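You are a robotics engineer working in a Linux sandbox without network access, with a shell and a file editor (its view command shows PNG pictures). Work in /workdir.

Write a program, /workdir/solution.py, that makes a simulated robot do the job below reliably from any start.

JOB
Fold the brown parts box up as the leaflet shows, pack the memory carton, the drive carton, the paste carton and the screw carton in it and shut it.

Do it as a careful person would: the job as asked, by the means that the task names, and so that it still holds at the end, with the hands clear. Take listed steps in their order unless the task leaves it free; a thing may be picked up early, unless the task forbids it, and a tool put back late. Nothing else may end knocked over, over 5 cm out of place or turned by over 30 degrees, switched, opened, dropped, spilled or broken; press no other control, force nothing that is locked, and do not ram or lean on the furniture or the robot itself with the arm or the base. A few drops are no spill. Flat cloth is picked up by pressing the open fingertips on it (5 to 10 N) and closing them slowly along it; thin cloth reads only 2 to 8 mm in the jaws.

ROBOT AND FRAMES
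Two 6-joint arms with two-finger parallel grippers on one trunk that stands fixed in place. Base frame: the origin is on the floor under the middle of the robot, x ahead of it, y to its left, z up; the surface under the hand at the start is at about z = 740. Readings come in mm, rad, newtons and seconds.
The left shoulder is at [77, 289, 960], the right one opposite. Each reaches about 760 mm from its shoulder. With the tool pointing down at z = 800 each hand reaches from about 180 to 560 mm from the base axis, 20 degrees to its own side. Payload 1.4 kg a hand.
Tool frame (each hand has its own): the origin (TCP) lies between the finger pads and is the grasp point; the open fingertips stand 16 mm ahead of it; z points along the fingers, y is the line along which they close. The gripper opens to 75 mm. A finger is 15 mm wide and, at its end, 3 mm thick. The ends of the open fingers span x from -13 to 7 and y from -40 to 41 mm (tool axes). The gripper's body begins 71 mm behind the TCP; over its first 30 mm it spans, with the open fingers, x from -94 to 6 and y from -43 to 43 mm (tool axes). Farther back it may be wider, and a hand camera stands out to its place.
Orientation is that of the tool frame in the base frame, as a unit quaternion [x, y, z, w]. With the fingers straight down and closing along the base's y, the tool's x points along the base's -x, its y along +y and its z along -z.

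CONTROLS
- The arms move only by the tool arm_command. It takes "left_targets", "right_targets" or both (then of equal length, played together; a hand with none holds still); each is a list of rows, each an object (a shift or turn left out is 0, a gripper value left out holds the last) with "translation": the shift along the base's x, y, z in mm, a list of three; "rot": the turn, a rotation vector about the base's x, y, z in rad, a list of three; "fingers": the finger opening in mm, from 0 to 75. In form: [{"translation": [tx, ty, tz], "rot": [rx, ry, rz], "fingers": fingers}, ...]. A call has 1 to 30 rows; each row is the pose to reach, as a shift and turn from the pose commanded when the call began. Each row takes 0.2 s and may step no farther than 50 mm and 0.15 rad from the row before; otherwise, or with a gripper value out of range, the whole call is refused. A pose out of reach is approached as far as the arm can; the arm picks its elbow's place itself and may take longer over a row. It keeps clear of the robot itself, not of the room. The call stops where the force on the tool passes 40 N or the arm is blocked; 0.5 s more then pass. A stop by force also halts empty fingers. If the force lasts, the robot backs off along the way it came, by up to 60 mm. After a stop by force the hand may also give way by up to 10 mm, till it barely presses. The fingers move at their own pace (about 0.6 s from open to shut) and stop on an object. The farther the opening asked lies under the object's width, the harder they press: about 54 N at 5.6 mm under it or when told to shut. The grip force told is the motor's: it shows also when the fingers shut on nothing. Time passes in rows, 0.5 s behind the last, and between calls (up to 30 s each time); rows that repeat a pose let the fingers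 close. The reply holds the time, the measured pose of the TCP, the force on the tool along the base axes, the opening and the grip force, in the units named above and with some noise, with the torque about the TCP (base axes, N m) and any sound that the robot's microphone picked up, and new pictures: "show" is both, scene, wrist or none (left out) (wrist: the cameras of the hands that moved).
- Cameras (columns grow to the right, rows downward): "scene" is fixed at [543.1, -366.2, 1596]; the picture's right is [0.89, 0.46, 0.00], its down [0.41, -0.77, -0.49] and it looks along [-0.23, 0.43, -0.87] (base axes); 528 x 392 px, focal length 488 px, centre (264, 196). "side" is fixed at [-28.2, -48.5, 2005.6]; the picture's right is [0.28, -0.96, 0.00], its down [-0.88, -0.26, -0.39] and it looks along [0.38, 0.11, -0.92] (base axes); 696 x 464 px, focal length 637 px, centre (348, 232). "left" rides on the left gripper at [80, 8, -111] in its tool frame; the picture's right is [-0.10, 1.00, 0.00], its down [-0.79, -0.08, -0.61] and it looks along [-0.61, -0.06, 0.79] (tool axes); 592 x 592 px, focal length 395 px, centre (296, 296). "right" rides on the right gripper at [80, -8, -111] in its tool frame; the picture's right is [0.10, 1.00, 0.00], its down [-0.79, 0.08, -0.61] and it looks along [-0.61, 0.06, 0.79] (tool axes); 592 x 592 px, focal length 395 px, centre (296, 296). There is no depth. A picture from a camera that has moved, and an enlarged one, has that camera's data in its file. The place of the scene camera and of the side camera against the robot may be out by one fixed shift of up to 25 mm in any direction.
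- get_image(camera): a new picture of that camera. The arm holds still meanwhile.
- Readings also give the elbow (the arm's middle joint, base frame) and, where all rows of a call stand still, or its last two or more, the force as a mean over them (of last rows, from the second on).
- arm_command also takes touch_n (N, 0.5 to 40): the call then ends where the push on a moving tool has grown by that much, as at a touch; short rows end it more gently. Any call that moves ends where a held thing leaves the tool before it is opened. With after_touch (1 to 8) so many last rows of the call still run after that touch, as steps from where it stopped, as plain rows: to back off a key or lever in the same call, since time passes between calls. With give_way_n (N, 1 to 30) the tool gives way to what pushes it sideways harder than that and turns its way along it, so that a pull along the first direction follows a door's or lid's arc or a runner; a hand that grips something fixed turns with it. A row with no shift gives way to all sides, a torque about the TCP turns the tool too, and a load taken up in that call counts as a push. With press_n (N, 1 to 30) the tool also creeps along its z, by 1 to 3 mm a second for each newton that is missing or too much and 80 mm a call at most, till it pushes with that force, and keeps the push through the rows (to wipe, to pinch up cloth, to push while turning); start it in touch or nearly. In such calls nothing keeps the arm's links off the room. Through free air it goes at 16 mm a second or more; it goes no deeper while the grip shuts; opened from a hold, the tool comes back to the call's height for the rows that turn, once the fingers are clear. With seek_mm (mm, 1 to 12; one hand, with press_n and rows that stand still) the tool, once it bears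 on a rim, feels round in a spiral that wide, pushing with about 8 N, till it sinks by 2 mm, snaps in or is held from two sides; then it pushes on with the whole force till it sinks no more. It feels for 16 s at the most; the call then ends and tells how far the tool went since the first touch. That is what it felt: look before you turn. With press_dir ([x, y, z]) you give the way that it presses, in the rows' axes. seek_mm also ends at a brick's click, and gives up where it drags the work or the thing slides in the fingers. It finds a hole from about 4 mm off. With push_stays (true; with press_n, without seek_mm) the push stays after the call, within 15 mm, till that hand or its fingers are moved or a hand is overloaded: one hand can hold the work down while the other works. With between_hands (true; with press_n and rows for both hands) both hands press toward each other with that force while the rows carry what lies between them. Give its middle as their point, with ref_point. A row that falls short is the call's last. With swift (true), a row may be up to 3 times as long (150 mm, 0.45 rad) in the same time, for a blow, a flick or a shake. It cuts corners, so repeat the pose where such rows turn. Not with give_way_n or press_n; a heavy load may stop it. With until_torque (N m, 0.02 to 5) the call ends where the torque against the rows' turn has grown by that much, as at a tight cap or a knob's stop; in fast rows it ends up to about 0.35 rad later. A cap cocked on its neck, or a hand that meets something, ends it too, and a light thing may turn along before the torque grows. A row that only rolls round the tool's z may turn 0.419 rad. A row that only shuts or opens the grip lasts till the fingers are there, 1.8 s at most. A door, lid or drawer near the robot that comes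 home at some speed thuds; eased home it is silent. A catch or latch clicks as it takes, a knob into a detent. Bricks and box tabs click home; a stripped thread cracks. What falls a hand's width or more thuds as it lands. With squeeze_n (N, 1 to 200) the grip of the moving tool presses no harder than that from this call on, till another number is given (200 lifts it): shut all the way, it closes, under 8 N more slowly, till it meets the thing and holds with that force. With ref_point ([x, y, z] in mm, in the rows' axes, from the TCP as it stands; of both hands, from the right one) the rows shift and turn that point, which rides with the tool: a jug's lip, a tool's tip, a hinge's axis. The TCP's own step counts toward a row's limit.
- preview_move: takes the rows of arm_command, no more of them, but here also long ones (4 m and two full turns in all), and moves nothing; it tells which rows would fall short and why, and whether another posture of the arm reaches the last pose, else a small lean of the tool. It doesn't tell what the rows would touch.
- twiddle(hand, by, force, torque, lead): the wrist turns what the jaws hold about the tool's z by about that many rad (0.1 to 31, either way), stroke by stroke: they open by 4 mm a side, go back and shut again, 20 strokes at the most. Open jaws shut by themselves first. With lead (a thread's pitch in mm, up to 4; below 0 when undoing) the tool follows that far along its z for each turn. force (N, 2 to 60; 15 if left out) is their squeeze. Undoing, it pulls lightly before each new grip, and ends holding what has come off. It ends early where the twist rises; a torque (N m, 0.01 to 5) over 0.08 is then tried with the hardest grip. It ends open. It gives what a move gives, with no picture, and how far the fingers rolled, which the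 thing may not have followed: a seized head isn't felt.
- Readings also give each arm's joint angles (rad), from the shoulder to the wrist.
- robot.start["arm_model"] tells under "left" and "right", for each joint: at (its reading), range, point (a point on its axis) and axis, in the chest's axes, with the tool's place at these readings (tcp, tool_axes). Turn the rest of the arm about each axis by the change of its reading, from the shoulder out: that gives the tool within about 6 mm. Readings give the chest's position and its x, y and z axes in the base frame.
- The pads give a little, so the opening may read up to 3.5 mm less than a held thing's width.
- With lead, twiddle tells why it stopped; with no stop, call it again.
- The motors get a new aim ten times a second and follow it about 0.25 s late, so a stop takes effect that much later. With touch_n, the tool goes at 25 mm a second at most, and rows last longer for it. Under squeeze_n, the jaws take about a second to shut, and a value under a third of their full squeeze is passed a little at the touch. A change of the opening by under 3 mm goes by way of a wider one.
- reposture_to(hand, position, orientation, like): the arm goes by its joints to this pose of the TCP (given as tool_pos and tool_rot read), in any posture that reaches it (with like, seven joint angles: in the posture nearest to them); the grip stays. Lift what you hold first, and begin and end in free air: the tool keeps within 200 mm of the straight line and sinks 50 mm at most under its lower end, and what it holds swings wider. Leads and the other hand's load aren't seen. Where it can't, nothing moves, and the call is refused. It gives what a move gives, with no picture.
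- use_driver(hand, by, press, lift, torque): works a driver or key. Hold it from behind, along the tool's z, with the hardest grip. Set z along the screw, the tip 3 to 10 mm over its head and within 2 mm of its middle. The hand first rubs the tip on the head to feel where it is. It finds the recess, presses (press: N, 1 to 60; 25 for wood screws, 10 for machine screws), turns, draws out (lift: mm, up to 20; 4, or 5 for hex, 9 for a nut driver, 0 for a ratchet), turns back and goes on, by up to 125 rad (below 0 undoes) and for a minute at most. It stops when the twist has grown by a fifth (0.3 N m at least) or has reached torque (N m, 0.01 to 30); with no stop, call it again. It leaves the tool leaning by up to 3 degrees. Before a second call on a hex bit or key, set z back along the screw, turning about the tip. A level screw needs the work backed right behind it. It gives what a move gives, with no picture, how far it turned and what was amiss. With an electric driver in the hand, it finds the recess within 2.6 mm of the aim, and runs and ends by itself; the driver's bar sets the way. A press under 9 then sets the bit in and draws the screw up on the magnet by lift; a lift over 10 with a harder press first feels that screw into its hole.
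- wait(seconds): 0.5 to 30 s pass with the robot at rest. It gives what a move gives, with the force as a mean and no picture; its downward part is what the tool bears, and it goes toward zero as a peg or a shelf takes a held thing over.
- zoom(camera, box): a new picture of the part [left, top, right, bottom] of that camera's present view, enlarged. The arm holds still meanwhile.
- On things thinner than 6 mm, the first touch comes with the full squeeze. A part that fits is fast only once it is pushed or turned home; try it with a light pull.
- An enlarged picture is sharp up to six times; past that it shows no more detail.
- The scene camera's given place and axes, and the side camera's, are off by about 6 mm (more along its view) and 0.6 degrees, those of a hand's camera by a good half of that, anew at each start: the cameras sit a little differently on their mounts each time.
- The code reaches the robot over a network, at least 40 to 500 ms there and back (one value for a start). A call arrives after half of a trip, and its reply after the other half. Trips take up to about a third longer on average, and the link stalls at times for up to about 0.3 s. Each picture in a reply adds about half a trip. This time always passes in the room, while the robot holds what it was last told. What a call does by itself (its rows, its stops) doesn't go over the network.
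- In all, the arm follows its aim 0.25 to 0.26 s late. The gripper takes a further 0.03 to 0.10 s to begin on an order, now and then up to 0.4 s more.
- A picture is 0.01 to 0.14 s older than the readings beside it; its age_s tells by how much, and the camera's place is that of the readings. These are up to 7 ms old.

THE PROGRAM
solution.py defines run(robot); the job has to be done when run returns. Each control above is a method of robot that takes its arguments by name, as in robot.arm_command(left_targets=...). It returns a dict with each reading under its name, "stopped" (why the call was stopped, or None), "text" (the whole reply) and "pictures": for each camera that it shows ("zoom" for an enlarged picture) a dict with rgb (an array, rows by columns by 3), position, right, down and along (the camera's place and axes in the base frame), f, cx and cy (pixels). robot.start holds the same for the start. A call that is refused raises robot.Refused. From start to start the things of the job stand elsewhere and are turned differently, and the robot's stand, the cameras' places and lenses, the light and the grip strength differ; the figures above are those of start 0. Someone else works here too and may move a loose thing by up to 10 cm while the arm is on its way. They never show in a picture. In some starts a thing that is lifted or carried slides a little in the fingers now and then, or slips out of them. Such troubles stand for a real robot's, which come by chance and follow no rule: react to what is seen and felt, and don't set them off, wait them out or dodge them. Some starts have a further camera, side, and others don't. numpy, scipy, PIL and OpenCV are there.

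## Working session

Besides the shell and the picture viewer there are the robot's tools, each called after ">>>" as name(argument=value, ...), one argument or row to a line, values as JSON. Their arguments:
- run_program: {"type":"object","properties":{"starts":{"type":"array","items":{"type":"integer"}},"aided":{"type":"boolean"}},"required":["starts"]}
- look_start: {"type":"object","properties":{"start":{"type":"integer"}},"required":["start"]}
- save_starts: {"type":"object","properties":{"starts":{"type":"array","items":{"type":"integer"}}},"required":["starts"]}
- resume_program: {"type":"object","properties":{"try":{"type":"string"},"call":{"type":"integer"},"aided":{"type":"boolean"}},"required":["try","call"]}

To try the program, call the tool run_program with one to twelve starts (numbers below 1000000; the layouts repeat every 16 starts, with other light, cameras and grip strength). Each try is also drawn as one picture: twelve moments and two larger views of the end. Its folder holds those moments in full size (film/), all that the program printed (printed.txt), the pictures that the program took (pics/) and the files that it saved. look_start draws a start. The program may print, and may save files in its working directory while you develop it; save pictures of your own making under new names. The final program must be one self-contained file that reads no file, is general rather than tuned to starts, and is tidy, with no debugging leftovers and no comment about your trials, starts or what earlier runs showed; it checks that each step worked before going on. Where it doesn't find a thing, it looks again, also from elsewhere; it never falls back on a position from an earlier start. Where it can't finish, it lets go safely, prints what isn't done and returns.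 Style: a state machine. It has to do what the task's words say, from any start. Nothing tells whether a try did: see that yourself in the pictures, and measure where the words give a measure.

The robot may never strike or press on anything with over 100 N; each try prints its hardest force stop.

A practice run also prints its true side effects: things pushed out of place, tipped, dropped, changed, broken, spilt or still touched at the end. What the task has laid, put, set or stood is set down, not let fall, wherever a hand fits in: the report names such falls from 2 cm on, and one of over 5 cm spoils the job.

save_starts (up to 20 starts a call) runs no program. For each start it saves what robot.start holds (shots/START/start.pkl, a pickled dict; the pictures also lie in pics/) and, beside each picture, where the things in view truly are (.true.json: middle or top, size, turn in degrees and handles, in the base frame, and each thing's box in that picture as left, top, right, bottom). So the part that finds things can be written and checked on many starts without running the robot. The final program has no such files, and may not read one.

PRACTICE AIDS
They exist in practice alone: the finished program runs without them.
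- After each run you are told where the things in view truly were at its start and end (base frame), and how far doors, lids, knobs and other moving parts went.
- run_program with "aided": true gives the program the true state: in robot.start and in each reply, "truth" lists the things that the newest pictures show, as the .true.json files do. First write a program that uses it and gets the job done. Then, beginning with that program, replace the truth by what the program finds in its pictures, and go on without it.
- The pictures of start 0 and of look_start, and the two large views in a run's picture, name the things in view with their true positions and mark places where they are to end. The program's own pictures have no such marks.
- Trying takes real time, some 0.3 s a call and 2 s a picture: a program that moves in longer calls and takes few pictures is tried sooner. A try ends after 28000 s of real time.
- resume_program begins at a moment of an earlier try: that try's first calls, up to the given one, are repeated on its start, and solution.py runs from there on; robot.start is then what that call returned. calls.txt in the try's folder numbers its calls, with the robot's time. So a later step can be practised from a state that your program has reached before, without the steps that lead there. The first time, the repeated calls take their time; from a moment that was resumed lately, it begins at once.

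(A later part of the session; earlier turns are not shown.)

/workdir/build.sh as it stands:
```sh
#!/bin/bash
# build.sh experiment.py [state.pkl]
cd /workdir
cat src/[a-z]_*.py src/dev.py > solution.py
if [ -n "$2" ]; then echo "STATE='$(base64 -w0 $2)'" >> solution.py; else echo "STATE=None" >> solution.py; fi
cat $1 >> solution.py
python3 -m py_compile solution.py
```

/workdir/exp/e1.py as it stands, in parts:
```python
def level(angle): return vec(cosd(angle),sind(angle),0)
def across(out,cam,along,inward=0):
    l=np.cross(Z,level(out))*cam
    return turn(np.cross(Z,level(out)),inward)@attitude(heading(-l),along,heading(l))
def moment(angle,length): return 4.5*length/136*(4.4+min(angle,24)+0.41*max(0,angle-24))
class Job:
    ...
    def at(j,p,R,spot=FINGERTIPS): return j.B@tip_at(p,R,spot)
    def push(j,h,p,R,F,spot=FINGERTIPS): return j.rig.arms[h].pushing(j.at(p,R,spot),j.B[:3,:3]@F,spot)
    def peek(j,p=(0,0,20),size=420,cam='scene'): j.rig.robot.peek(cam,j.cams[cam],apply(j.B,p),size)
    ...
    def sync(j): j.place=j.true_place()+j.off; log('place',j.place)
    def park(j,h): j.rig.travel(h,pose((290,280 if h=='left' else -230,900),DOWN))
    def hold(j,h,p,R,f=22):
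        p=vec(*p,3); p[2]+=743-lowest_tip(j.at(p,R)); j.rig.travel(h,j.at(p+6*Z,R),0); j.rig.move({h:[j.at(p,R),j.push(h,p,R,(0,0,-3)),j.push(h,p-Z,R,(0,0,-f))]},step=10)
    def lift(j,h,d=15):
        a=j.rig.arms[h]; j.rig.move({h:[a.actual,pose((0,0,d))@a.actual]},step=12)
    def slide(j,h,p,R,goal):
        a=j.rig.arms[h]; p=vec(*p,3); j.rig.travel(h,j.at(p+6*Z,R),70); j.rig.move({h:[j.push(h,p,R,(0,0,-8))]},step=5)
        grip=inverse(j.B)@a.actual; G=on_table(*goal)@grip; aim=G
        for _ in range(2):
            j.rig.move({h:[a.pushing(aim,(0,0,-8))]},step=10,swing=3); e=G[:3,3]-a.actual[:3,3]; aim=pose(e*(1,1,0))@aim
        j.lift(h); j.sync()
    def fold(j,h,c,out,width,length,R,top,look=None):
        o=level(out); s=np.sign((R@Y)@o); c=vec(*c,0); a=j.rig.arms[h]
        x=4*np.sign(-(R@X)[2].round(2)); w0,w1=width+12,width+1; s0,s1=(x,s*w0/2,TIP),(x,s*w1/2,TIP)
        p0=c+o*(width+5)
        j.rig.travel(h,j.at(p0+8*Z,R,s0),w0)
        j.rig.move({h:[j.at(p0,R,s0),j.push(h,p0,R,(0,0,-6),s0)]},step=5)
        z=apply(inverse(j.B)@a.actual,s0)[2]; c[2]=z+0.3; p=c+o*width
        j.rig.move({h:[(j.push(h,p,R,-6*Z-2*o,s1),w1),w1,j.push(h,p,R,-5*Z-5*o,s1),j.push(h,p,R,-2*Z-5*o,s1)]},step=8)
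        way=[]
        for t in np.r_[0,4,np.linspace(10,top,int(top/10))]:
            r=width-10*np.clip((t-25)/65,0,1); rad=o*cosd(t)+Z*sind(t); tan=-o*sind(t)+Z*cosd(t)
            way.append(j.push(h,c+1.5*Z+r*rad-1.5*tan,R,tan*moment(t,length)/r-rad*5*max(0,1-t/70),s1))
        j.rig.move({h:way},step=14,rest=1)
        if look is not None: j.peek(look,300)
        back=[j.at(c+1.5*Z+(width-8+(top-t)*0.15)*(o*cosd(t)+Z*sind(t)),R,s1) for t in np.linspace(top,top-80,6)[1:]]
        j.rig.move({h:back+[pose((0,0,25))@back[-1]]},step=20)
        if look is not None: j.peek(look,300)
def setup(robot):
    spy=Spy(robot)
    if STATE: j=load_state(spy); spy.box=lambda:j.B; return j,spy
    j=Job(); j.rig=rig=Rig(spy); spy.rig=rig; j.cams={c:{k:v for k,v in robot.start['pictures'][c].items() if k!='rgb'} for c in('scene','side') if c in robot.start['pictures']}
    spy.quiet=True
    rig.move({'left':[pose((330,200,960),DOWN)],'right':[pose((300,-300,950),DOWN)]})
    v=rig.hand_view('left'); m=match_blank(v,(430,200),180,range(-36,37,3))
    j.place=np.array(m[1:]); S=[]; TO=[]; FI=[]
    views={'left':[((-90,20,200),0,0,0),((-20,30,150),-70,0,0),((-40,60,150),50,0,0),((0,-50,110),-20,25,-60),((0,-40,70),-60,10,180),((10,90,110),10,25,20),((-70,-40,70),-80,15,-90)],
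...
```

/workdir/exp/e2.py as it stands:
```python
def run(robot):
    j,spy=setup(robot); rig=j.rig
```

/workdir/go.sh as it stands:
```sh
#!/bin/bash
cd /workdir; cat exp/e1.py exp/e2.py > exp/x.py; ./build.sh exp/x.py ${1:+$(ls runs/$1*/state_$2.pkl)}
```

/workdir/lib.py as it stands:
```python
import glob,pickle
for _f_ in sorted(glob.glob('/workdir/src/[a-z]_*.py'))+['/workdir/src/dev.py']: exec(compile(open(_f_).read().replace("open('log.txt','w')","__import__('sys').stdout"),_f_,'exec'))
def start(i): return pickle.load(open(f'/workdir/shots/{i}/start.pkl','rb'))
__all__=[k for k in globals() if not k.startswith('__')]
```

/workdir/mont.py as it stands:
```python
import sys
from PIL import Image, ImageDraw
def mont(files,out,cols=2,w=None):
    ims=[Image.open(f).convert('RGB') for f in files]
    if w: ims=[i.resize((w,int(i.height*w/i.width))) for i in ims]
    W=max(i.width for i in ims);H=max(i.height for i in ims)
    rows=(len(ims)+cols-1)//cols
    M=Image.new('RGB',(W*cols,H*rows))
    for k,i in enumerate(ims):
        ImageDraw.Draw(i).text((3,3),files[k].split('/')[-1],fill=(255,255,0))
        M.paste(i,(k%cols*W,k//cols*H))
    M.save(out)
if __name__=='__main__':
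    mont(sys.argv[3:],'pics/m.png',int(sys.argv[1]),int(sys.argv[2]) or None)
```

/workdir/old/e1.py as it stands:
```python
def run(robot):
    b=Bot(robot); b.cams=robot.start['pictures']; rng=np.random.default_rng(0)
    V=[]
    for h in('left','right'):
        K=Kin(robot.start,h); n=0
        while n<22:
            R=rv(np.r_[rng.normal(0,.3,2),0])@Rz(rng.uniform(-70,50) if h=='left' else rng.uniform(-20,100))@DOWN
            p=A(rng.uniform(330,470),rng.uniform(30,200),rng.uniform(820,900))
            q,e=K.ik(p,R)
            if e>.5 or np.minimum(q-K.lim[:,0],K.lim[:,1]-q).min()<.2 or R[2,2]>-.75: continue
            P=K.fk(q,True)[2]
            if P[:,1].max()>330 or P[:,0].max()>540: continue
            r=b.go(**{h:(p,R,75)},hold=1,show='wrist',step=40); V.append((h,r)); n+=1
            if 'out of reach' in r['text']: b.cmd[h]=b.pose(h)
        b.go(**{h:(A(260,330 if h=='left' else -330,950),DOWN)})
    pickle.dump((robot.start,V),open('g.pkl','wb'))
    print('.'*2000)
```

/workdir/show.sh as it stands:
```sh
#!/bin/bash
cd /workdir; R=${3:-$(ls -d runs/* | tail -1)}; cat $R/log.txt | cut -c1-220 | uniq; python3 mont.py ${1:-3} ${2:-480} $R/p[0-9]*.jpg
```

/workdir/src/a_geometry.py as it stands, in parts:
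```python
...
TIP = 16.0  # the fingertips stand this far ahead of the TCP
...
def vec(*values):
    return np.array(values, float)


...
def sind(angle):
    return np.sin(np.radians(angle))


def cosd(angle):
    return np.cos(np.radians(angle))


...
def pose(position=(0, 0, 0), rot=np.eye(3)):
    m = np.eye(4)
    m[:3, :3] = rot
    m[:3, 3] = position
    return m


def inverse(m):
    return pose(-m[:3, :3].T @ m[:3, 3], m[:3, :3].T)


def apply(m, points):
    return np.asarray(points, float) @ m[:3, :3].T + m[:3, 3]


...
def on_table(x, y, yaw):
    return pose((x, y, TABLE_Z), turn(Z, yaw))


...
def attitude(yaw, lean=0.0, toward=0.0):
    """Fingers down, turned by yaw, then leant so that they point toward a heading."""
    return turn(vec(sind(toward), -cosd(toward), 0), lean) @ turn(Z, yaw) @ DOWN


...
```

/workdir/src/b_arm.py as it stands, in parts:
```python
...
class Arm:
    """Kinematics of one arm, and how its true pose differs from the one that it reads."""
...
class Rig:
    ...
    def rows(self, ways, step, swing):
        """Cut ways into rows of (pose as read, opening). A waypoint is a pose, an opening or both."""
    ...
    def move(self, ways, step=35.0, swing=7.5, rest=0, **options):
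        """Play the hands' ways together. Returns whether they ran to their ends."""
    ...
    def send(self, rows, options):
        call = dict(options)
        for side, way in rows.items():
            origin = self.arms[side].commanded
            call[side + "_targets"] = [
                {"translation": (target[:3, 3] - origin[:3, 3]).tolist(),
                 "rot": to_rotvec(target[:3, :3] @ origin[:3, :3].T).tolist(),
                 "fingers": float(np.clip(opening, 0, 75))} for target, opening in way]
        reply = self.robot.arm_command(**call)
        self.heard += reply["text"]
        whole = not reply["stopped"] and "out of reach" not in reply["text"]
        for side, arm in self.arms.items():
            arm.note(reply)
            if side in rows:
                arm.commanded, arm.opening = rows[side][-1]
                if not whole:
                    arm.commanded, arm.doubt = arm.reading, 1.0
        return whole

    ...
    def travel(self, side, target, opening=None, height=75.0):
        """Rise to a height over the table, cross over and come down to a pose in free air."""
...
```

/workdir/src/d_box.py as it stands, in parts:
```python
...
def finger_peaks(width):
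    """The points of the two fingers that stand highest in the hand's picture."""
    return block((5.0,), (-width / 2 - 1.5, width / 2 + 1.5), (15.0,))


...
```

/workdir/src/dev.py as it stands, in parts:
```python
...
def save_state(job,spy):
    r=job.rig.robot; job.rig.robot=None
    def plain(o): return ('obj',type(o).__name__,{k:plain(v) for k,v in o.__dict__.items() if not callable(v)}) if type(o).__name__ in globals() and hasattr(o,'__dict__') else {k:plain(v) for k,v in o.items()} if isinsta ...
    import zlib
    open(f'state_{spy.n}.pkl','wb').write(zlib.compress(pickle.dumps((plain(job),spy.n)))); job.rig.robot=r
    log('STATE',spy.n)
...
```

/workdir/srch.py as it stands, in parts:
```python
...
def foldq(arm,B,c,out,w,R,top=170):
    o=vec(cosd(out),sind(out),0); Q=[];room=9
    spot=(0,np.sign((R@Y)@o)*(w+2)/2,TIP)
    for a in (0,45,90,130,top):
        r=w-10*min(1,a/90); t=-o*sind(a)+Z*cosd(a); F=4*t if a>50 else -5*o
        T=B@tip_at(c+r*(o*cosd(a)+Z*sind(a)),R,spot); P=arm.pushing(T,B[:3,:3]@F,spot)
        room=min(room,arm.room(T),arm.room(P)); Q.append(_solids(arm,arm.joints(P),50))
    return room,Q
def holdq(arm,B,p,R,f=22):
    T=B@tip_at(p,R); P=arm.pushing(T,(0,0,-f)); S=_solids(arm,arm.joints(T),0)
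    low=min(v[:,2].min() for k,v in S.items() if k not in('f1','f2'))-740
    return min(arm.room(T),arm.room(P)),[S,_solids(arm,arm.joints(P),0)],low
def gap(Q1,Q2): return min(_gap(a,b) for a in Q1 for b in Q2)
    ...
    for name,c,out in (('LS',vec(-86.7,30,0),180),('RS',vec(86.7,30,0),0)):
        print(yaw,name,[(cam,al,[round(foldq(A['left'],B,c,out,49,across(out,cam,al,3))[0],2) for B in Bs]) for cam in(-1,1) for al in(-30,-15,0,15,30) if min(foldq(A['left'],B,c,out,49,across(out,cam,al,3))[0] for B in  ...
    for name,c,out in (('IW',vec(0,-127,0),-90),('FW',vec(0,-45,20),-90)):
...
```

View /workdir/pics/m.png

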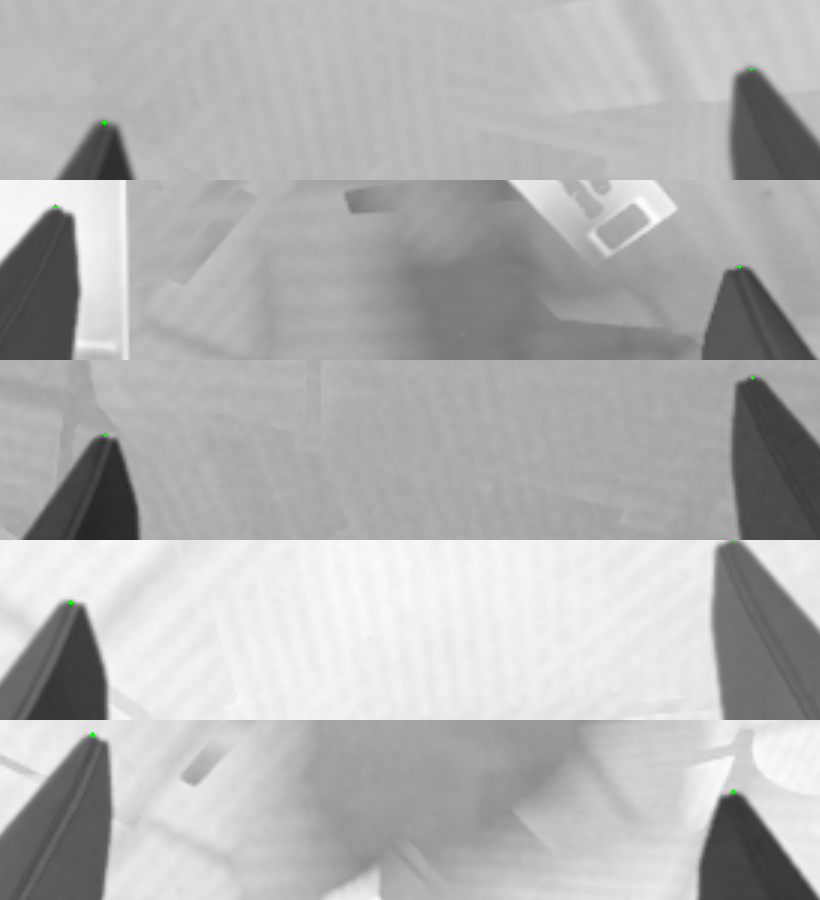

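```bash
cd /workdir; ./go.sh
```

```text
(no output)
```

>>> run_program(
  starts=[3,4],
  aided=true,
)

```text
start 3: the program ran to its end; ended at 88 s after 59 calls; force stops 0; side effects: none; picture: runs/024_start3/film.png
truly, at the start (base frame, mm): brown parts box middle [459.0, 149.0, 741.0], turned -1.0 degrees; memory carton middle [562.0, -151.0, 749.0], turned 95.0 degrees; brown parts box inside top [459.0, 151.0, 743.0], turned -1.0 degrees; drive carton middle [674.0, -203.0, 749.0], turned 27.0 degrees; paste carton middle [597.0, -272.0, 750.0], turned 3.0 degrees; screw carton middle [416.0, -141.0, 750.0], turned 48.0 degrees; yellow tray middle [455.0, -330.0, 752.0], turned -90.0 degrees; brown parts box left side middle [347.0, 151.0, 741.0], turned to -0.0 degrees (shut 90.0, open 0.0); brown parts box left front ear middle [346.0, 53.0, 741.0], turned to -0.0 degrees (shut 90.0, open 0.0); thumb screw middle [433.0, -440.0, 789.0], turned -90.0 degrees; brown parts box left back ear middle [349.0, 247.0, 741.0], turned to 0.0 degrees (shut 90.0, open 0.0); brown parts box front wall middle [457.0, 53.0, 741.0], turned to -0.0 degrees (shut 90.0, open 0.0); thumb screw middle [517.0, -440.0, 789.0], turned -90.0 degrees; brown parts box inner wall middle [457.0, -2.0, 741.0], turned to 0.0 degrees (shut 90.0, open 0.0); brown parts box wall top middle [457.0, 25.0, 741.0], turned to -0.0 degrees (shut 90.0, open 0.0); cracked fan middle [565.0, -335.0, 747.0], turned -82.0 degrees
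truly, at the end (base frame, mm): brown parts box middle [459.0, 150.0, 741.0], turned -1.0 degrees; memory carton middle [562.0, -151.0, 749.0], turned 95.0 degrees; brown parts box inside top [459.0, 152.0, 743.0], turned -1.0 degrees; drive carton middle [674.0, -203.0, 749.0], turned 27.0 degrees; paste carton middle [597.0, -272.0, 750.0], turned 3.0 degrees; screw carton middle [416.0, -141.0, 750.0], turned 48.0 degrees; brown parts box left back ear middle [349.0, 247.0, 742.0], turned to 0.0 degrees (shut 90.0, open 0.0); brown parts box left lid wing middle [361.0, 342.0, 741.0], turned to 0.0 degrees (shut 90.0, open 0.0); brown parts box left side middle [348.0, 151.0, 742.0], turned to 0.1 degrees (shut 90.0, open 0.0); brown parts box back wall middle [460.0, 246.0, 741.0], turned to 0.0 degrees (shut 90.0, open 0.0); brown parts box lid middle [461.0, 337.0, 741.0], turned to -0.0 degrees (shut 90.0, open 0.0); yellow tray middle [455.0, -330.0, 752.0], turned -90.0 degrees; brown parts box lid flap middle [463.0, 424.0, 741.0], turned to -0.0 degrees (shut 90.0, open 0.0); thumb screw middle [433.0, -440.0, 789.0], turned -90.0 degrees; brown parts box left front ear middle [347.0, 54.0, 742.0], turned to 0.0 degrees (shut 90.0, open 0.0); brown parts box right lid wing middle [562.0, 339.0, 742.0], turned to 0.0 degrees (shut 90.0, open 0.0)
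truly, parts that move: brown parts box left side turns from 90 (shut) to 0 (open) degrees: -0 at the start, -0 to 0.1 on the way, 0.1 at the end; brown parts box left front ear turns from 90 (shut) to 0 (open) degrees: -0 at the start, -0 to -0 on the way, 0 at the end; brown parts box left back ear turns from 90 (shut) to 0 (open) degrees: 0 at the start, 0 to 0.1 on the way, 0 at the end; brown parts box front wall turns from 90 (shut) to 0 (open) degrees: -0 at the start, -0 to -0 on the way, 0 at the end; brown parts box inner wall turns from 90 (shut) to 0 (open) degrees: 0 at the start, 0 to 0 on the way, -0 at the end; brown parts box wall top turns from 90 (shut) to 0 (open) degrees: -0 at the start, -0 to 0.1 on the way, 0.1 at the end; brown parts box back wall turns from 90 (shut) to 0 (open) degrees: -0 at the start, -0 to 0.1 on the way, 0 at the end; brown parts box left lid wing turns from 90 (shut) to 0 (open) degrees: 0 at the start, 0 to 0 on the way, 0 at the end

start 4: the program ran to its end; ended at 100 s after 59 calls; force stops 0; side effects: none; picture: runs/024_start4/film.png
truly, at the start (base frame, mm): brown parts box middle [432.0, 163.0, 741.0], turned 3.0 degrees; memory carton middle [314.0, -54.0, 749.0], turned 180.0 degrees; brown parts box inside top [432.0, 165.0, 743.0], turned 3.0 degrees; drive carton middle [576.0, -72.0, 749.0], turned 109.0 degrees; paste carton middle [497.0, -112.0, 750.0], turned -138.0 degrees; screw carton middle [299.0, -158.0, 750.0], turned -164.0 degrees; yellow tray middle [355.0, -280.0, 752.0], turned -90.0 degrees; brown parts box left front ear middle [326.0, 60.0, 741.0], turned to -0.0 degrees (shut 90.0, open 0.0); brown parts box left side middle [321.0, 158.0, 741.0],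 turned to 0.0 degrees (shut 90.0, open 0.0); brown parts box inner wall middle [439.0, 12.0, 741.0], turned to -0.0 degrees (shut 90.0, open 0.0); cracked fan middle [465.0, -285.0, 747.0], turned -82.0 degrees; brown parts box wall top middle [438.0, 39.0, 741.0], turned to -0.0 degrees (shut 90.0, open 0.0); thumb screw middle [333.0, -390.0, 789.0], turned -90.0 degrees; brown parts box left back ear middle [317.0, 253.0, 741.0], turned to 0.0 degrees (shut 90.0, open 0.0); brown parts box front wall middle [437.0, 67.0, 741.0], turned to -0.0 degrees (shut 90.0, open 0.0); thumb screw middle [417.0, -390.0, 789.0], turned -90.0 degrees
truly, at the end (base frame, mm): brown parts box middle [432.0, 163.0, 741.0], turned 3.0 degrees; memory carton middle [314.0, -54.0, 749.0], turned 180.0 degrees; brown parts box inside top [432.0, 164.0, 743.0], turned 3.0 degrees; drive carton middle [576.0, -72.0, 749.0], turned 109.0 degrees; paste carton middle [497.0, -112.0, 750.0], turned -138.0 degrees; screw carton middle [299.0, -158.0, 750.0], turned -164.0 degrees; brown parts box left back ear middle [317.0, 253.0, 742.0], turned to 0.1 degrees (shut 90.0, open 0.0); yellow tray middle [355.0, -280.0, 752.0], turned -90.0 degrees; brown parts box left lid wing middle [323.0, 348.0, 742.0], turned to 0.0 degrees (shut 90.0, open 0.0); thumb screw middle [333.0, -390.0, 789.0], turned -90.0 degrees; brown parts box left side middle [321.0, 157.0, 742.0], turned to 0.1 degrees (shut 90.0, open 0.0); brown parts box back wall middle [428.0, 259.0, 742.0], turned to 0.0 degrees (shut 90.0, open 0.0); thumb screw middle [417.0, -390.0, 789.0], turned -90.0 degrees; brown parts box lid middle [424.0, 350.0, 742.0], turned to -0.0 degrees (shut 90.0, open 0.0); cracked fan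 middle [465.0, -285.0, 747.0], turned -82.0 degrees; black fan middle [375.0, -434.0, 775.0], turned -90.0 degrees
truly, parts that move: brown parts box left front ear turns from 90 (shut) to 0 (open) degrees: -0 at the start, -0 to -0 on the way, 0 at the end; brown parts box left side turns from 90 (shut) to 0 (open) degrees: 0 at the start, 0 to 0.1 on the way, 0.1 at the end; brown parts box inner wall turns from 90 (shut) to 0 (open) degrees: -0 at the start, -0 to -0 on the way, 0 at the end; brown parts box wall top turns from 90 (shut) to 0 (open) degrees: -0 at the start, -0 to 0.3 on the way, 0.3 at the end; brown parts box left back ear turns from 90 (shut) to 0 (open) degrees: 0 at the start, 0 to 0.1 on the way, 0.1 at the end; brown parts box front wall turns from 90 (shut) to 0 (open) degrees: -0 at the start, -0 to -0 on the way, 0 at the end; brown parts box back wall turns from 90 (shut) to 0 (open) degrees: -0 at the start, -0 to 0.1 on the way, 0 at the end; brown parts box right side turns from 90 (shut) to 0 (open) degrees: 0 at the start, 0 to 0.1 on the way, 0 at the end
```

```bash
cd /workdir; for r in $(ls -d runs/* | tail -2); do echo $r; cut -c1-230 $r/log.txt; done
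```

```text
runs/024_start3
rays [-100.9  -25.   114.6  -43. ]
left [457.2 146.5  -0.7] [ 0.  -0.3  0.5 -0.2  0.7 -1.9  0.1 -3.9 -1.8 -2.  -4.4  2.8  0.4 -0.1  0.  -0.1  0.2  0.3] [ 2.1  1.6  3.1  2.7  1.6  2.2  1.9  0.6 -0.1 -0.6  0.1]
touch (4.4,2.1) (1.6,1.6) (-1.3,2.3) (-2.8,8.4) (-3.1,13.8)
touch (2.5,2.0) (-0.9,1.6) (-2.7,2.9) (-3.3,6.5) (-4.1,9.7)
rays [-117.2  -57.   110.6  -37. ]
right [456.9 150.2  -0.5] [ 0.1  0.2  0.1  1.2  1.3  2.4  6.8 -2.5 -2.8  1.3 -0.8 11.4  0.1 -0.  -0.   0.1  0.2  0.4] [ 2.1  1.6  3.1  2.7  1.6  2.2  1.9  1.5  2.2  1.3  1.7  2.9  1.7  0.6 -0.1 -0.6  0.1  0.5  0.6 -0.2  0. ]
touch (1.6,1.5) (-1.0,1.9) (-2.0,4.4) (-2.6,6.9) (-3.6,11.0)
touch (3.3,1.5) (-0.8,1.9) (-1.6,4.8) (-2.0,8.5) (-2.9,10.2)
off [-2.1  0.2  0.1]
STATE 59
runs/024_start4
rays [-112.2  -45.   108.4  -66. ]
left [436.1 174.9   3.2] [  0.   -0.7   0.4  -4.9   1.7  -4.1 -16.1   4.8  -1.4   1.7   3.4   6.4   0.6  -0.2   0.1  -0.    0.1  -0.1] [ 2.7  2.6  2.9  2.1  1.8  2.2  2.3  0.5 -0.2 -0.3  0.6]
touch (5.7,1.4) (2.2,1.5) (-1.8,1.4) (-2.3,7.4) (-2.9,15.0)
touch (3.7,2.4) (1.1,2.1) (-1.8,4.5) (-2.5,8.4) (-3.3,13.0)
rays [-105.   -61.   108.6  -42. ]
right [434.4 170.1   2.4] [-0.5  0.2 -0.3  3.2 -2.   2.5 10.7 12.7 -3.8 -0.8  2.8  2.1  0.3  0.   0.   0.1 -0.   0.3] [ 2.7  2.6  2.8  1.9  1.8  2.3  2.4  1.6  0.8  1.6  2.3  2.   2.2  0.6 -0.1 -0.2  0.6  0.8  0.9 -0.8  0.3]
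touch (4.5,1.7) (-0.4,1.4) (-2.3,1.7) (-3.3,5.7) (-4.2,8.9) (-5.0,13.6)
touch (1.9,1.2) (-1.6,1.9) (-2.5,4.7) (-3.4,10.7)
off [ 2.4  7.1 -0.4]
STATE 59
```

```bash
cd /workdir; sed -i 's/return block((5.0,), (-width \/ 2 - 1.5, width \/ 2 + 1.5), (15.0,))/return block((4.5,), (-width \/ 2 - 2, width \/ 2 + 2), (17.0,))/' src/d_box.py
python3 - <<'E'
s=open('exp/e1.py').read()
i=s.index("    def fold("); k=s.index("def setup")
s=s[:i]+'''    def fold(j,h,c,out,width,length,R,top,look=None,w=45,N=7):
        o=level(out); s=np.sign((R@Y)@o); c=vec(*c,1.5); a=j.rig.arms[h]
        spot=(2*np.sign(-(R@X)[2].round(2)),s*w/2,TIP); p=c+o*width-1.5*Z
        j.rig.travel(h,j.at(p+6*o+8*Z,R,spot),w)
        j.rig.move({h:[j.at(p+6*o,R,spot),j.push(h,p+6*o,R,-5*Z,spot),j.push(h,p,R,-5*Z-(N+2)*o,spot)]},step=8)
        c[2]+=np.clip(apply(inverse(j.B)@a.actual,spot)[2],-2,2)
        way=[]
        for t in np.r_[0,np.linspace(10,top,int(top/10))]:
            r=width-12*np.clip((t-30)/60,0,1); rad=o*cosd(t)+Z*sind(t); tan=-o*sind(t)+Z*cosd(t)
            way.append(j.push(h,c+r*rad-1.5*tan,R,tan*moment(t,length)/(width if t<90 else r)-rad*N*max(0,1-t/80),spot))
            if t==40 and look is not None: j.rig.move({h:way},step=14); way=[]; j.peek(look,300)
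        j.rig.move({h:way},step=14,rest=1)
        if look is not None: j.peek(look,300)
        back=[j.push(h,c+(width-12)*(o*cosd(t)+Z*sind(t)),R,(-o*sind(t)+Z*cosd(t))*moment(top,length)/r*(1-(top-t)/80),spot) for t in np.linspace(top,top-95,7)[1:]]
        j.rig.move({h:back+[pose((0,0,25))@back[-1]]},step=20)
        if look is not None: j.peek(look,300)
'''+s[k:]
open('exp/e1.py','w').write(s)
open('exp/e2.py','w').write('''def run(robot):
    j,spy=setup(robot); rig=j.rig
    for a in rig.arms.values(): a.errors[8]+=2
    j.slide('left',(0,30),attitude(0),(432,146,0))
    j.park('left')
    j.hold('right',(0,-50),attitude(20,45,90),25)
    save_state(j,spy)
    j.fold('left',(-86.7,45),180,48.8,136,across(180,1,30,6.5),180,(-60,0,20))
    j.fold('left',(86.7,45),0,48.8,136,across(0,1,-30,6.5),170,(60,0,20))
    j.park('left'); j.lift('right'); j.park('right'); j.peek(); j.sync(); save_state(j,spy)
''')
E
./go.sh 024_start3 59
```

```text
(no output)
```

>>> resume_program(
  try="runs/024_start3",
  call=59,
  aided=true,
)

```text
start 3: the program ran to its end; ended at 144 s after 30 calls; force stops 1, the hardest at 46 N; side effects: none; picture: runs/025_start3/film.png
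truly, at the start (base frame, mm): brown parts box middle [459.0, 149.0, 741.0], turned -1.0 degrees; memory carton middle [562.0, -151.0, 749.0], turned 95.0 degrees; brown parts box inside top [459.0, 151.0, 743.0], turned -1.0 degrees; drive carton middle [674.0, -203.0, 749.0], turned 27.0 degrees; paste carton middle [597.0, -272.0, 750.0], turned 3.0 degrees; screw carton middle [416.0, -141.0, 750.0], turned 48.0 degrees; yellow tray middle [455.0, -330.0, 752.0], turned -90.0 degrees; brown parts box left side middle [347.0, 151.0, 741.0], turned to -0.0 degrees (shut 90.0, open 0.0); brown parts box left front ear middle [346.0, 53.0, 741.0], turned to -0.0 degrees (shut 90.0, open 0.0); thumb screw middle [433.0, -440.0, 789.0], turned -90.0 degrees; brown parts box left back ear middle [349.0, 247.0, 741.0], turned to 0.0 degrees (shut 90.0, open 0.0); brown parts box front wall middle [457.0, 53.0, 741.0], turned to -0.0 degrees (shut 90.0, open 0.0); thumb screw middle [517.0, -440.0, 789.0], turned -90.0 degrees; brown parts box inner wall middle [457.0, -2.0, 741.0], turned to 0.0 degrees (shut 90.0, open 0.0); brown parts box wall top middle [457.0, 25.0, 741.0], turned to -0.0 degrees (shut 90.0, open 0.0); cracked fan middle [565.0, -335.0, 747.0], turned -82.0 degrees
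truly, at the end (base frame, mm): brown parts box middle [466.0, 138.0, 742.0], turned -11.0 degrees; memory carton middle [562.0, -151.0, 749.0], turned 95.0 degrees; brown parts box inside top [466.0, 140.0, 743.0], turned -11.0 degrees; drive carton middle [674.0, -203.0, 749.0], turned 27.0 degrees; paste carton middle [597.0, -272.0, 750.0], turned 3.0 degrees; screw carton middle [416.0, -141.0, 750.0], turned 48.0 degrees; brown parts box left back ear middle [389.0, 250.0, 764.0], turned to -7.1 degrees (shut 90.0, open 0.0); brown parts box left side middle [374.0, 156.0, 765.0], turned to 73.1 degrees (shut 90.0, open 0.0); brown parts box left lid wing middle [404.0, 344.0, 742.0], turned to 0.0 degrees (shut 90.0, open 0.0); brown parts box back wall middle [484.0, 233.0, 742.0], turned to -0.0 degrees (shut 90.0, open 0.0); brown parts box left front ear middle [351.0, 62.0, 764.0], turned to -9.0 degrees (shut 90.0, open 0.0); brown parts box lid middle [502.0, 322.0, 741.0], turned to 0.0 degrees (shut 90.0, open 0.0); yellow tray middle [455.0, -330.0, 752.0], turned -90.0 degrees; brown parts box inner wall middle [437.0, -11.0, 742.0], turned to -0.0 degrees (shut 90.0, open 0.0); brown parts box lid flap middle [518.0, 407.0, 742.0], turned to 0.0 degrees (shut 90.0, open 0.0); brown parts box wall top middle [442.0, 16.0, 742.0], turned to 0.1 degrees (shut 90.0, open 0.0)
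truly, parts that move: brown parts box left side turns from 90 (shut) to 0 (open) degrees: -0 at the start, -0.1 to 126.7 on the way, 73.1 at the end; brown parts box left front ear turns from 90 (shut) to 0 (open) degrees: -0 at the start, -9 to -0 on the way, -9 at the end; brown parts box left back ear turns from 90 (shut) to 0 (open) degrees: 0 at the start, -7.1 to 0.1 on the way, -7.1 at the end; brown parts box front wall turns from 90 (shut) to 0 (open) degrees: -0 at the start, -0 to 1.2 on the way, 0.7 at the end; brown parts box inner wall turns from 90 (shut) to 0 (open) degrees: 0 at the start, 0 to 0 on the way, -0 at the end; brown parts box wall top turns from 90 (shut) to 0 (open) degrees: -0 at the start, -0 to 0.1 on the way, 0.1 at the end; brown parts box back wall turns from 90 (shut) to 0 (open) degrees: -0 at the start, -0.9 to 0.1 on the way, -0 at the end; brown parts box left lid wing turns from 90 (shut) to 0 (open) degrees: 0 at the start, 0 to 0 on the way, 0 at the end
```

```bash
cd /workdir; ./show.sh
```

```text
 #60 91s l tip(0.6,28.7,11.2) lag(1,-1,2) F(-1,-1,2) g70.2
 #61 92s l tip(2.2,29.7,2.7) lag(-1,-1,5) F(-2,0,4) g70.1
 #62 93s l tip(-2.6,26.4,2.5) lag(16,0,4) F(8,1,12) g70.2
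 #63 94s l tip(-15.4,24.6,2.6) lag(22,-1,4) F(7,0,9) g70.2
 #64 95s l tip(-15.5,25.0,15.1) lag(-0,0,-2) F(1,-0,-2) g70.2
place [442.9 147.2  -0.5]
 #66 98s l tip(-152.7,130.6,143.6) lag(1,-1,-0) F(4,0,0) g70.2
 #67 102s r tip(-1.6,-51.8,13.5) lag(-2,-2,2) F(-2,-2,3) g0.0
 #68 104s r tip(-6.0,-58.8,-4.9) lag(8,38,40) F(0,2,21) g0.0
STATE 68
 #69 108s l tip(-120.2,44.6,11.5) lag(-1,1,-0) F(0,-1,4) g45.1
 #70 110s l tip(-107.8,47.2,1.9) lag(-31,-5,-3) F(-13,2,7) g45.8
 #71 112s l tip(-101.7,47.3,28.2) lag(-19,3,-8) F(-5,1,-4) g45.8
 #72 T LS=30 RF=1 FW=1 BW=-1 (447,146,742,-1,1)
 #73 115s l tip(-36.4,37.1,27.8) lag(-6,-18,39) F(-2,1,5) g45.3
   !#73 stopped in row 16 (left hand): the force on the tool passed its limit at 46 N (the readings are from after the stop); the commanded pose is now the measured one
 #74 T LS=127 LF=-9 RF=1 LB=-6 (458,142,741,-2,0)
 #75 118s l tip(-73.5,49.2,53.3) lag(3,5,-10) F(-1,-0,-2) g45.1
 #76 T LS=73 LF=-9 RF=1 LB=-7 FW=1 (472,138,742,-11,0)
 #77 124s l tip(123.2,46.6,8.5) lag(4,4,-3) F(4,1,6) g45.1
 #78 126s l tip(109.1,46.3,4.7) lag(45,-4,1) F(6,2,14) g45.8
 #79 128s l tip(72.9,46.4,30.7) lag(-2,2,-5) F(9,-1,-1) g45.1
 #80 T LS=73 LF=-9 RF=1 (466,137,741,-11,0)
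 #81 132s l tip(3.1,51.4,9.2) lag(-9,-1,4) F(3,1,12) g44.8
 #82 T LS=73 LF=-9 RF=1 LB=-7 (466,137,741,-11,0)
 #83 134s l tip(83.1,43.5,59.4) lag(-1,1,-6) F(2,0,-3) g45.1
 #84 T LS=73 LF=-9 RF=1 (466,137,741,-11,0)
 #85 138s l tip(-155.2,131.7,138.8) lag(-1,0,-5) F(-1,0,-0) g45.1
 #86 140s r tip(3.8,-14.6,55.7) lag(9,37,37) F(-0,-1,-3) g0.0
 #87 144s r tip(-140.2,-335.9,183.2) lag(9,39,39) F(3,1,1) g0.0
 #88 T LS=73 LF=-9 LB=-7 (466,138,742,-11,0)
place [463.9 138.2 -10.9]
STATE 89
```

View /workdir/pics/m.png

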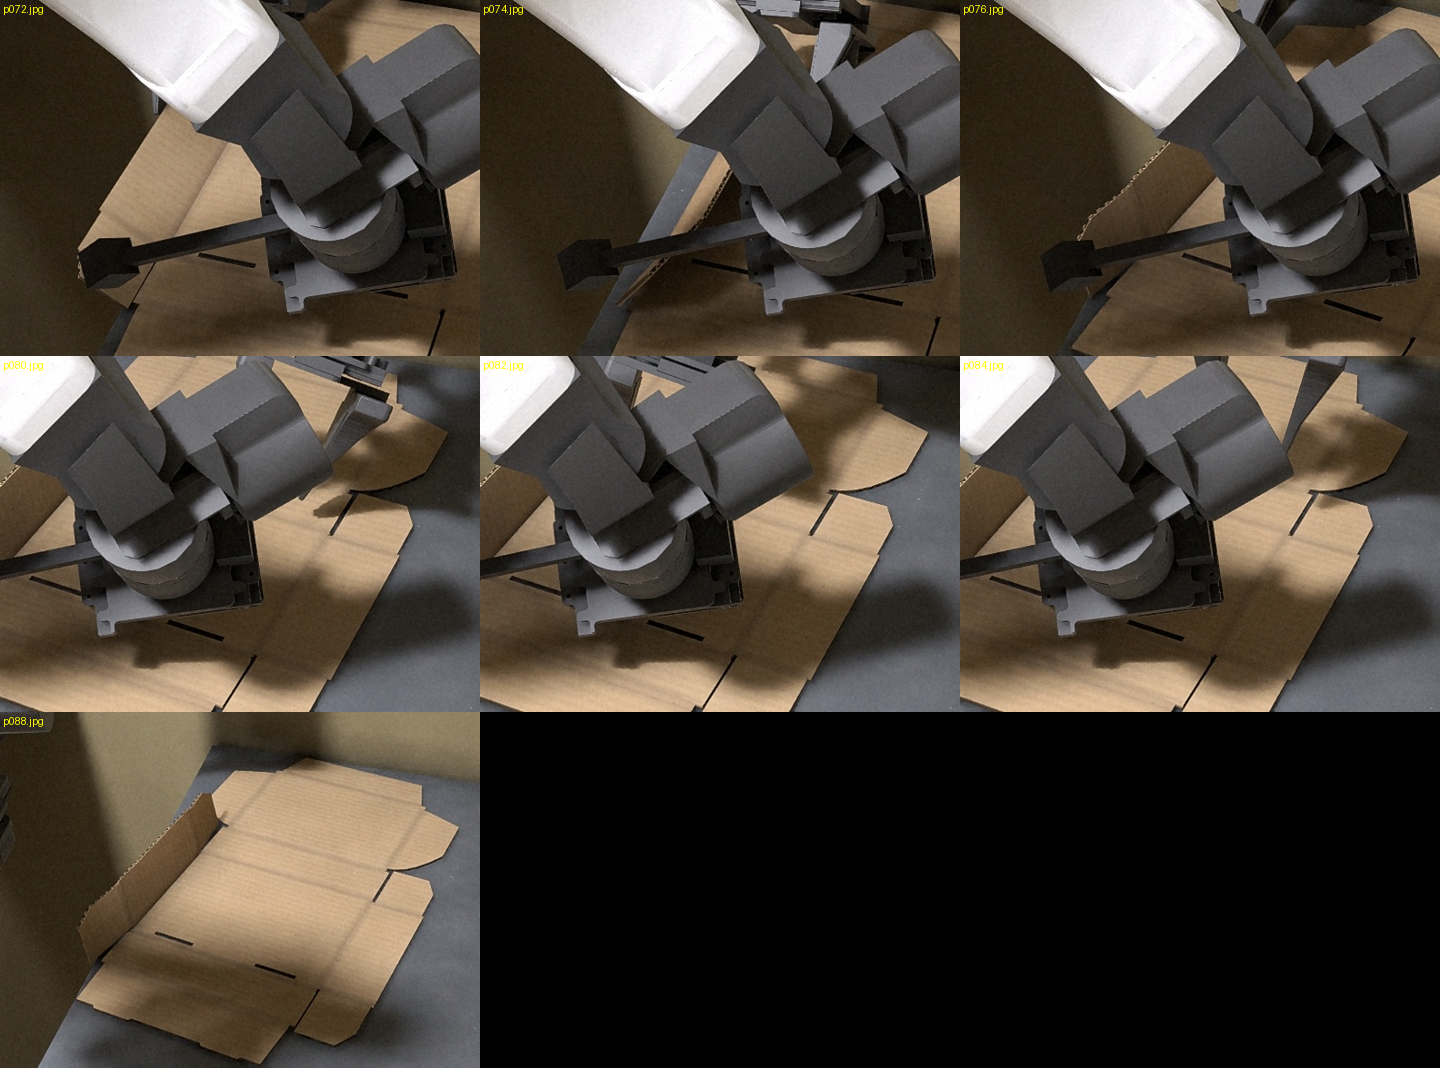

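```bash
cd /workdir
cat > s2.py <<'E'
from srch import *
Bs=[on_table(x,y,0) for x,y in ((370,150),(444,150))]
for name,u,out in (('LS',-86.7,180),('RS',86.7,0)):
 for wh,hh in (('left','right'),('right','left')):
  res=[]; sg=1 if wh=='left' else -1
  Hs=[]
  for le,to,ro in ([(15,50,0),(25,50,0),(25,90,-60),(25,90,30),(25,20,40),(25,120,0)] if hh=='right' else [(0,-20,0),(15,-90,70),(25,-60,0),(25,-90,20),(20,0,0),(20,-130,90)]):
        H=[holdq(A[hh],B,(-np.sign(u)*35,-sg*15,3),attitude(to+ro,le,to),25) for B in Bs]
        if min(h[0] for h in H)>0.08: Hs.append((H,le,to,ro))
  for cam in (-1,1):
   for al in (-30,-15,0,15,30):
    W=[foldq(A[wh],B,vec(u,sg*15,0),out,49,across(out,cam,al,6.5),105) for B in Bs]
    if min(w[0] for w in W)<0.05: continue
    for H,le,to,ro in Hs:
        res.append((min(gap(w[1][4:],h[1]) for w,h in zip(W,H)),round(min(w[0] for w in W),2),round(min(h[0] for h in H),2),cam,al,le,to,ro))
  for r in sorted(res,reverse=True)[:16:2]: print(name,wh,str(r).replace('np.float64',''))
E
time python3 s2.py; python3 -c "
from lib import *
a=Arm('left',start(0)); print(np.degrees(a.limits).T)"
```

```text
LS right ((20, 'f1', 'body'), (0.82), (0.71), 1, -30, 15, -90, 70)
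LS right ((10, 'f1', 'body'), (0.82), (0.85), 1, -30, 25, -90, 20)
LS right ((0, 'j5', 'fore'), (0.24), (0.25), 1, -15, 20, -130, 90)
LS right ((0, 'f1', 'cam'), (0.24), (0.71), 1, -15, 15, -90, 70)
LS right ((0, 'body', 'mot'), (0.82), (0.94), 1, -30, 20, 0, 0)
LS right ((0, 'body', 'mot'), (0.24), (0.9), 1, -15, 25, -60, 0)
RS left ((27, 'cam', 'j5'), (0.31), (0.7), -1, 30, 25, 90, 30)
RS left ((6, 'f2', 'f2'), (0.31), (0.67), -1, 30, 25, 50, 0)
RS left ((0, 'f2', 'f1'), (0.22), (0.67), -1, 15, 25, 50, 0)
RS left ((0, 'f1', 'body'), (0.24), (0.46), 1, -30, 25, 20, 40)
RS left ((0, 'cam', 'br'), (0.22), (0.34), -1, 15, 25, 90, -60)
RS left ((0, 'body', 'j5'), (0.24), (0.67), 1, -30, 25, 50, 0)
[[-148.  -88.    2.  -88.    2. -118.]
 [ 173.  118.  175.   88.  178.  118.]]
real	0m1.567s
user	0m1.510s
sys	0m0.105s
```

```bash
cd /workdir; python3 - <<'E'
s=open('src/b_arm.py').read()
s=s.replace('''                arm.commanded, arm.opening = rows[side][-1]
                if not whole:
                    arm.commanded, arm.doubt = arm.reading, 1.0
''','''                arm.commanded, arm.opening = rows[side][-1]
            if reply["stopped"] or (side in rows and not whole):
                arm.commanded, arm.doubt = arm.reading, 1.0
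''')
open('src/b_arm.py','w').write(s)
s=open('exp/e1.py').read()
i=s.index("    def hold("); k=s.index("    def slide")
s=s[:i]+'''    def hold(j,h,p,R,F=(0,0,-25)):
        p=vec(*p,3); j.rig.travel(h,j.at(p+6*Z,R),0); j.rig.move({h:[j.at(p,R),j.push(h,p,R,(0,0,-3)),j.push(h,p-Z,R,F)]},step=10); j.held=(h,p-Z,R)
    def brace(j,F): h,p,R=j.held; j.rig.move({h:[j.push(h,p,R,F)]},step=10)
    def unhold(j): h,p,R=j.held; j.rig.move({h:[j.at(p,R),j.at(p+15*Z,R)]},step=12)
    def lift(j,h,d=15):
        a=j.rig.arms[h]; j.rig.move({h:[a.actual,pose((0,0,d))@a.actual]},step=12)
'''+s[k:]
s=s.replace("if t==40 and look is not None: j.rig.move({h:way},step=14); way=[]; j.peek(look,300)","pass")
s=s.replace("(1-(top-t)/80),spot) for t in np.linspace(top,top-95,7)[1:]]","max(0,1-(top-t)/25),spot) for t in np.linspace(top,min(top-35,55),4)[1:]]")
open('exp/e1.py','w').write(s)
open('exp/e2.py','w').write('''def run(robot):
    j,spy=setup(robot); rig=j.rig
    j.held=('right',vec(0,-50,2),attitude(20,45,90))
    j.brace((-4,0,-26))
    j.fold('left',(-86.7,45),180,48.8,136,across(180,1,30,6.5),110,(-60,0,20))
    j.brace((4,0,-26))
    j.fold('left',(86.7,45),0,48.8,136,across(0,1,-30,6.5),90,(60,0,20))
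    j.park('left'); j.unhold(); j.park('right'); j.peek(); j.peek((100,0,20),150); j.sync(); save_state(j,spy)
''')
E
./go.sh 025_start3 68
```

```text
(no output)
```

>>> resume_program(
  try="runs/025_start3",
  call=68,
  aided=true,
)

```text
start 3: the program ran to its end; ended at 141 s after 20 calls; force stops 0; side effects: none; picture: runs/026_start3/film.png
truly, at the start (base frame, mm): brown parts box middle [459.0, 149.0, 741.0], turned -1.0 degrees; memory carton middle [562.0, -151.0, 749.0], turned 95.0 degrees; brown parts box inside top [459.0, 151.0, 743.0], turned -1.0 degrees; drive carton middle [674.0, -203.0, 749.0], turned 27.0 degrees; paste carton middle [597.0, -272.0, 750.0], turned 3.0 degrees; screw carton middle [416.0, -141.0, 750.0], turned 48.0 degrees; yellow tray middle [455.0, -330.0, 752.0], turned -90.0 degrees; brown parts box left side middle [347.0, 151.0, 741.0], turned to -0.0 degrees (shut 90.0, open 0.0); brown parts box left front ear middle [346.0, 53.0, 741.0], turned to -0.0 degrees (shut 90.0, open 0.0); thumb screw middle [433.0, -440.0, 789.0], turned -90.0 degrees; brown parts box left back ear middle [349.0, 247.0, 741.0], turned to 0.0 degrees (shut 90.0, open 0.0); brown parts box front wall middle [457.0, 53.0, 741.0], turned to -0.0 degrees (shut 90.0, open 0.0); thumb screw middle [517.0, -440.0, 789.0], turned -90.0 degrees; brown parts box inner wall middle [457.0, -2.0, 741.0], turned to 0.0 degrees (shut 90.0, open 0.0); brown parts box wall top middle [457.0, 25.0, 741.0], turned to -0.0 degrees (shut 90.0, open 0.0); cracked fan middle [565.0, -335.0, 747.0], turned -82.0 degrees
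truly, at the end (base frame, mm): brown parts box middle [445.0, 148.0, 742.0], turned 0.0 degrees; memory carton middle [562.0, -151.0, 749.0], turned 95.0 degrees; brown parts box inside top [445.0, 150.0, 743.0], turned 0.0 degrees; drive carton middle [674.0, -203.0, 749.0], turned 27.0 degrees; paste carton middle [597.0, -272.0, 750.0], turned 3.0 degrees; screw carton middle [416.0, -141.0, 750.0], turned 48.0 degrees; brown parts box left back ear middle [348.0, 245.0, 763.0], turned to 0.1 degrees (shut 90.0, open 0.0); brown parts box left lid wing middle [345.0, 339.0, 742.0], turned to 0.0 degrees (shut 90.0, open 0.0); brown parts box left side middle [348.0, 149.0, 764.0], turned to 63.1 degrees (shut 90.0, open 0.0); brown parts box back wall middle [446.0, 245.0, 742.0], turned to -0.0 degrees (shut 90.0, open 0.0); brown parts box lid middle [446.0, 336.0, 742.0], turned to 0.0 degrees (shut 90.0, open 0.0); yellow tray middle [455.0, -330.0, 752.0], turned -90.0 degrees; brown parts box lid flap middle [446.0, 422.0, 742.0], turned to -0.0 degrees (shut 90.0, open 0.0); brown parts box left front ear middle [347.0, 51.0, 763.0], turned to -0.1 degrees (shut 90.0, open 0.0); thumb screw middle [433.0, -440.0, 789.0], turned -90.0 degrees; brown parts box right lid wing middle [546.0, 338.0, 742.0], turned to 0.0 degrees (shut 90.0, open 0.0)
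truly, parts that move: brown parts box left side turns from 90 (shut) to 0 (open) degrees: -0 at the start, -0.2 to 125.6 on the way, 63.1 at the end; brown parts box left front ear turns from 90 (shut) to 0 (open) degrees: -0 at the start, -0.1 to 0.1 on the way, -0.1 at the end; brown parts box left back ear turns from 90 (shut) to 0 (open) degrees: 0 at the start, 0 to 0.1 on the way, 0.1 at the end; brown parts box front wall turns from 90 (shut) to 0 (open) degrees: -0 at the start, -0 to 0.5 on the way, 0.5 at the end; brown parts box inner wall turns from 90 (shut) to 0 (open) degrees: 0 at the start, 0 to 0 on the way, -0 at the end; brown parts box wall top turns from 90 (shut) to 0 (open) degrees: -0 at the start, -0 to 0.1 on the way, 0.1 at the end; brown parts box left lid wing turns from 90 (shut) to 0 (open) degrees: 0 at the start, 0 to 0 on the way, 0 at the end; brown parts box back wall turns from 90 (shut) to 0 (open) degrees: 0 at the start, 0 to 0 on the way, -0 at the end
```

```bash
cd /workdir; ./show.sh
```

```text
 #69 105s r tip(-9.8,-56.7,-5.5) lag(22,44,44) F(7,3,22) g0.0
 #70 108s l tip(-120.0,43.2,11.7) lag(-1,-0,0) F(0,1,2) g45.1
 #71 111s l tip(-110.0,46.1,2.3) lag(-33,-6,-3) F(-14,2,10) g45.6
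 #72 114s l tip(-40.7,44.5,40.0) lag(-16,-4,-1) F(-5,-0,1) g45.4
 #73 T LS=126 (446,147,741,-1,0)
 #74 116s l tip(-85.2,42.9,58.9) lag(0,-0,0) F(2,-0,-3) g45.1
 #75 T LS=63 (446,147,741,-1,0)
 #76 118s r tip(-4.0,-58.9,-5.2) lag(-5,38,43) F(-2,-1,25) g0.0
 #77 124s l tip(120.5,41.4,15.3) lag(1,-2,4) F(-8,1,2) g45.1
 #78 126s l tip(109.4,43.0,4.2) lag(45,-7,1) F(2,-0,7) g45.9
 #79 129s l tip(28.0,46.7,42.1) lag(-1,1,-2) F(3,-0,-1) g45.1
 #80 T LS=63 (445,147,741,0,0)
 #81 131s l tip(84.2,43.4,58.3) lag(-1,0,-2) F(0,-0,-2) g45.1
 #82 T LS=63 (445,147,741,0,0)
 #83 135s l tip(-155.0,130.8,144.1) lag(-1,-1,0) F(4,-1,1) g45.1
 #84 137s r tip(-2.8,-49.9,16.1) lag(-3,0,-1) F(-1,0,-3) g0.0
 #85 140s r tip(-150.9,-377.1,143.7) lag(-1,1,-0) F(-0,0,-1) g0.0
 #86 T LS=63 (445,148,742,0,0)
 #87 T LS=63 (445,148,742,0,0)
place [442.9 148.2   0.1]
STATE 88
```

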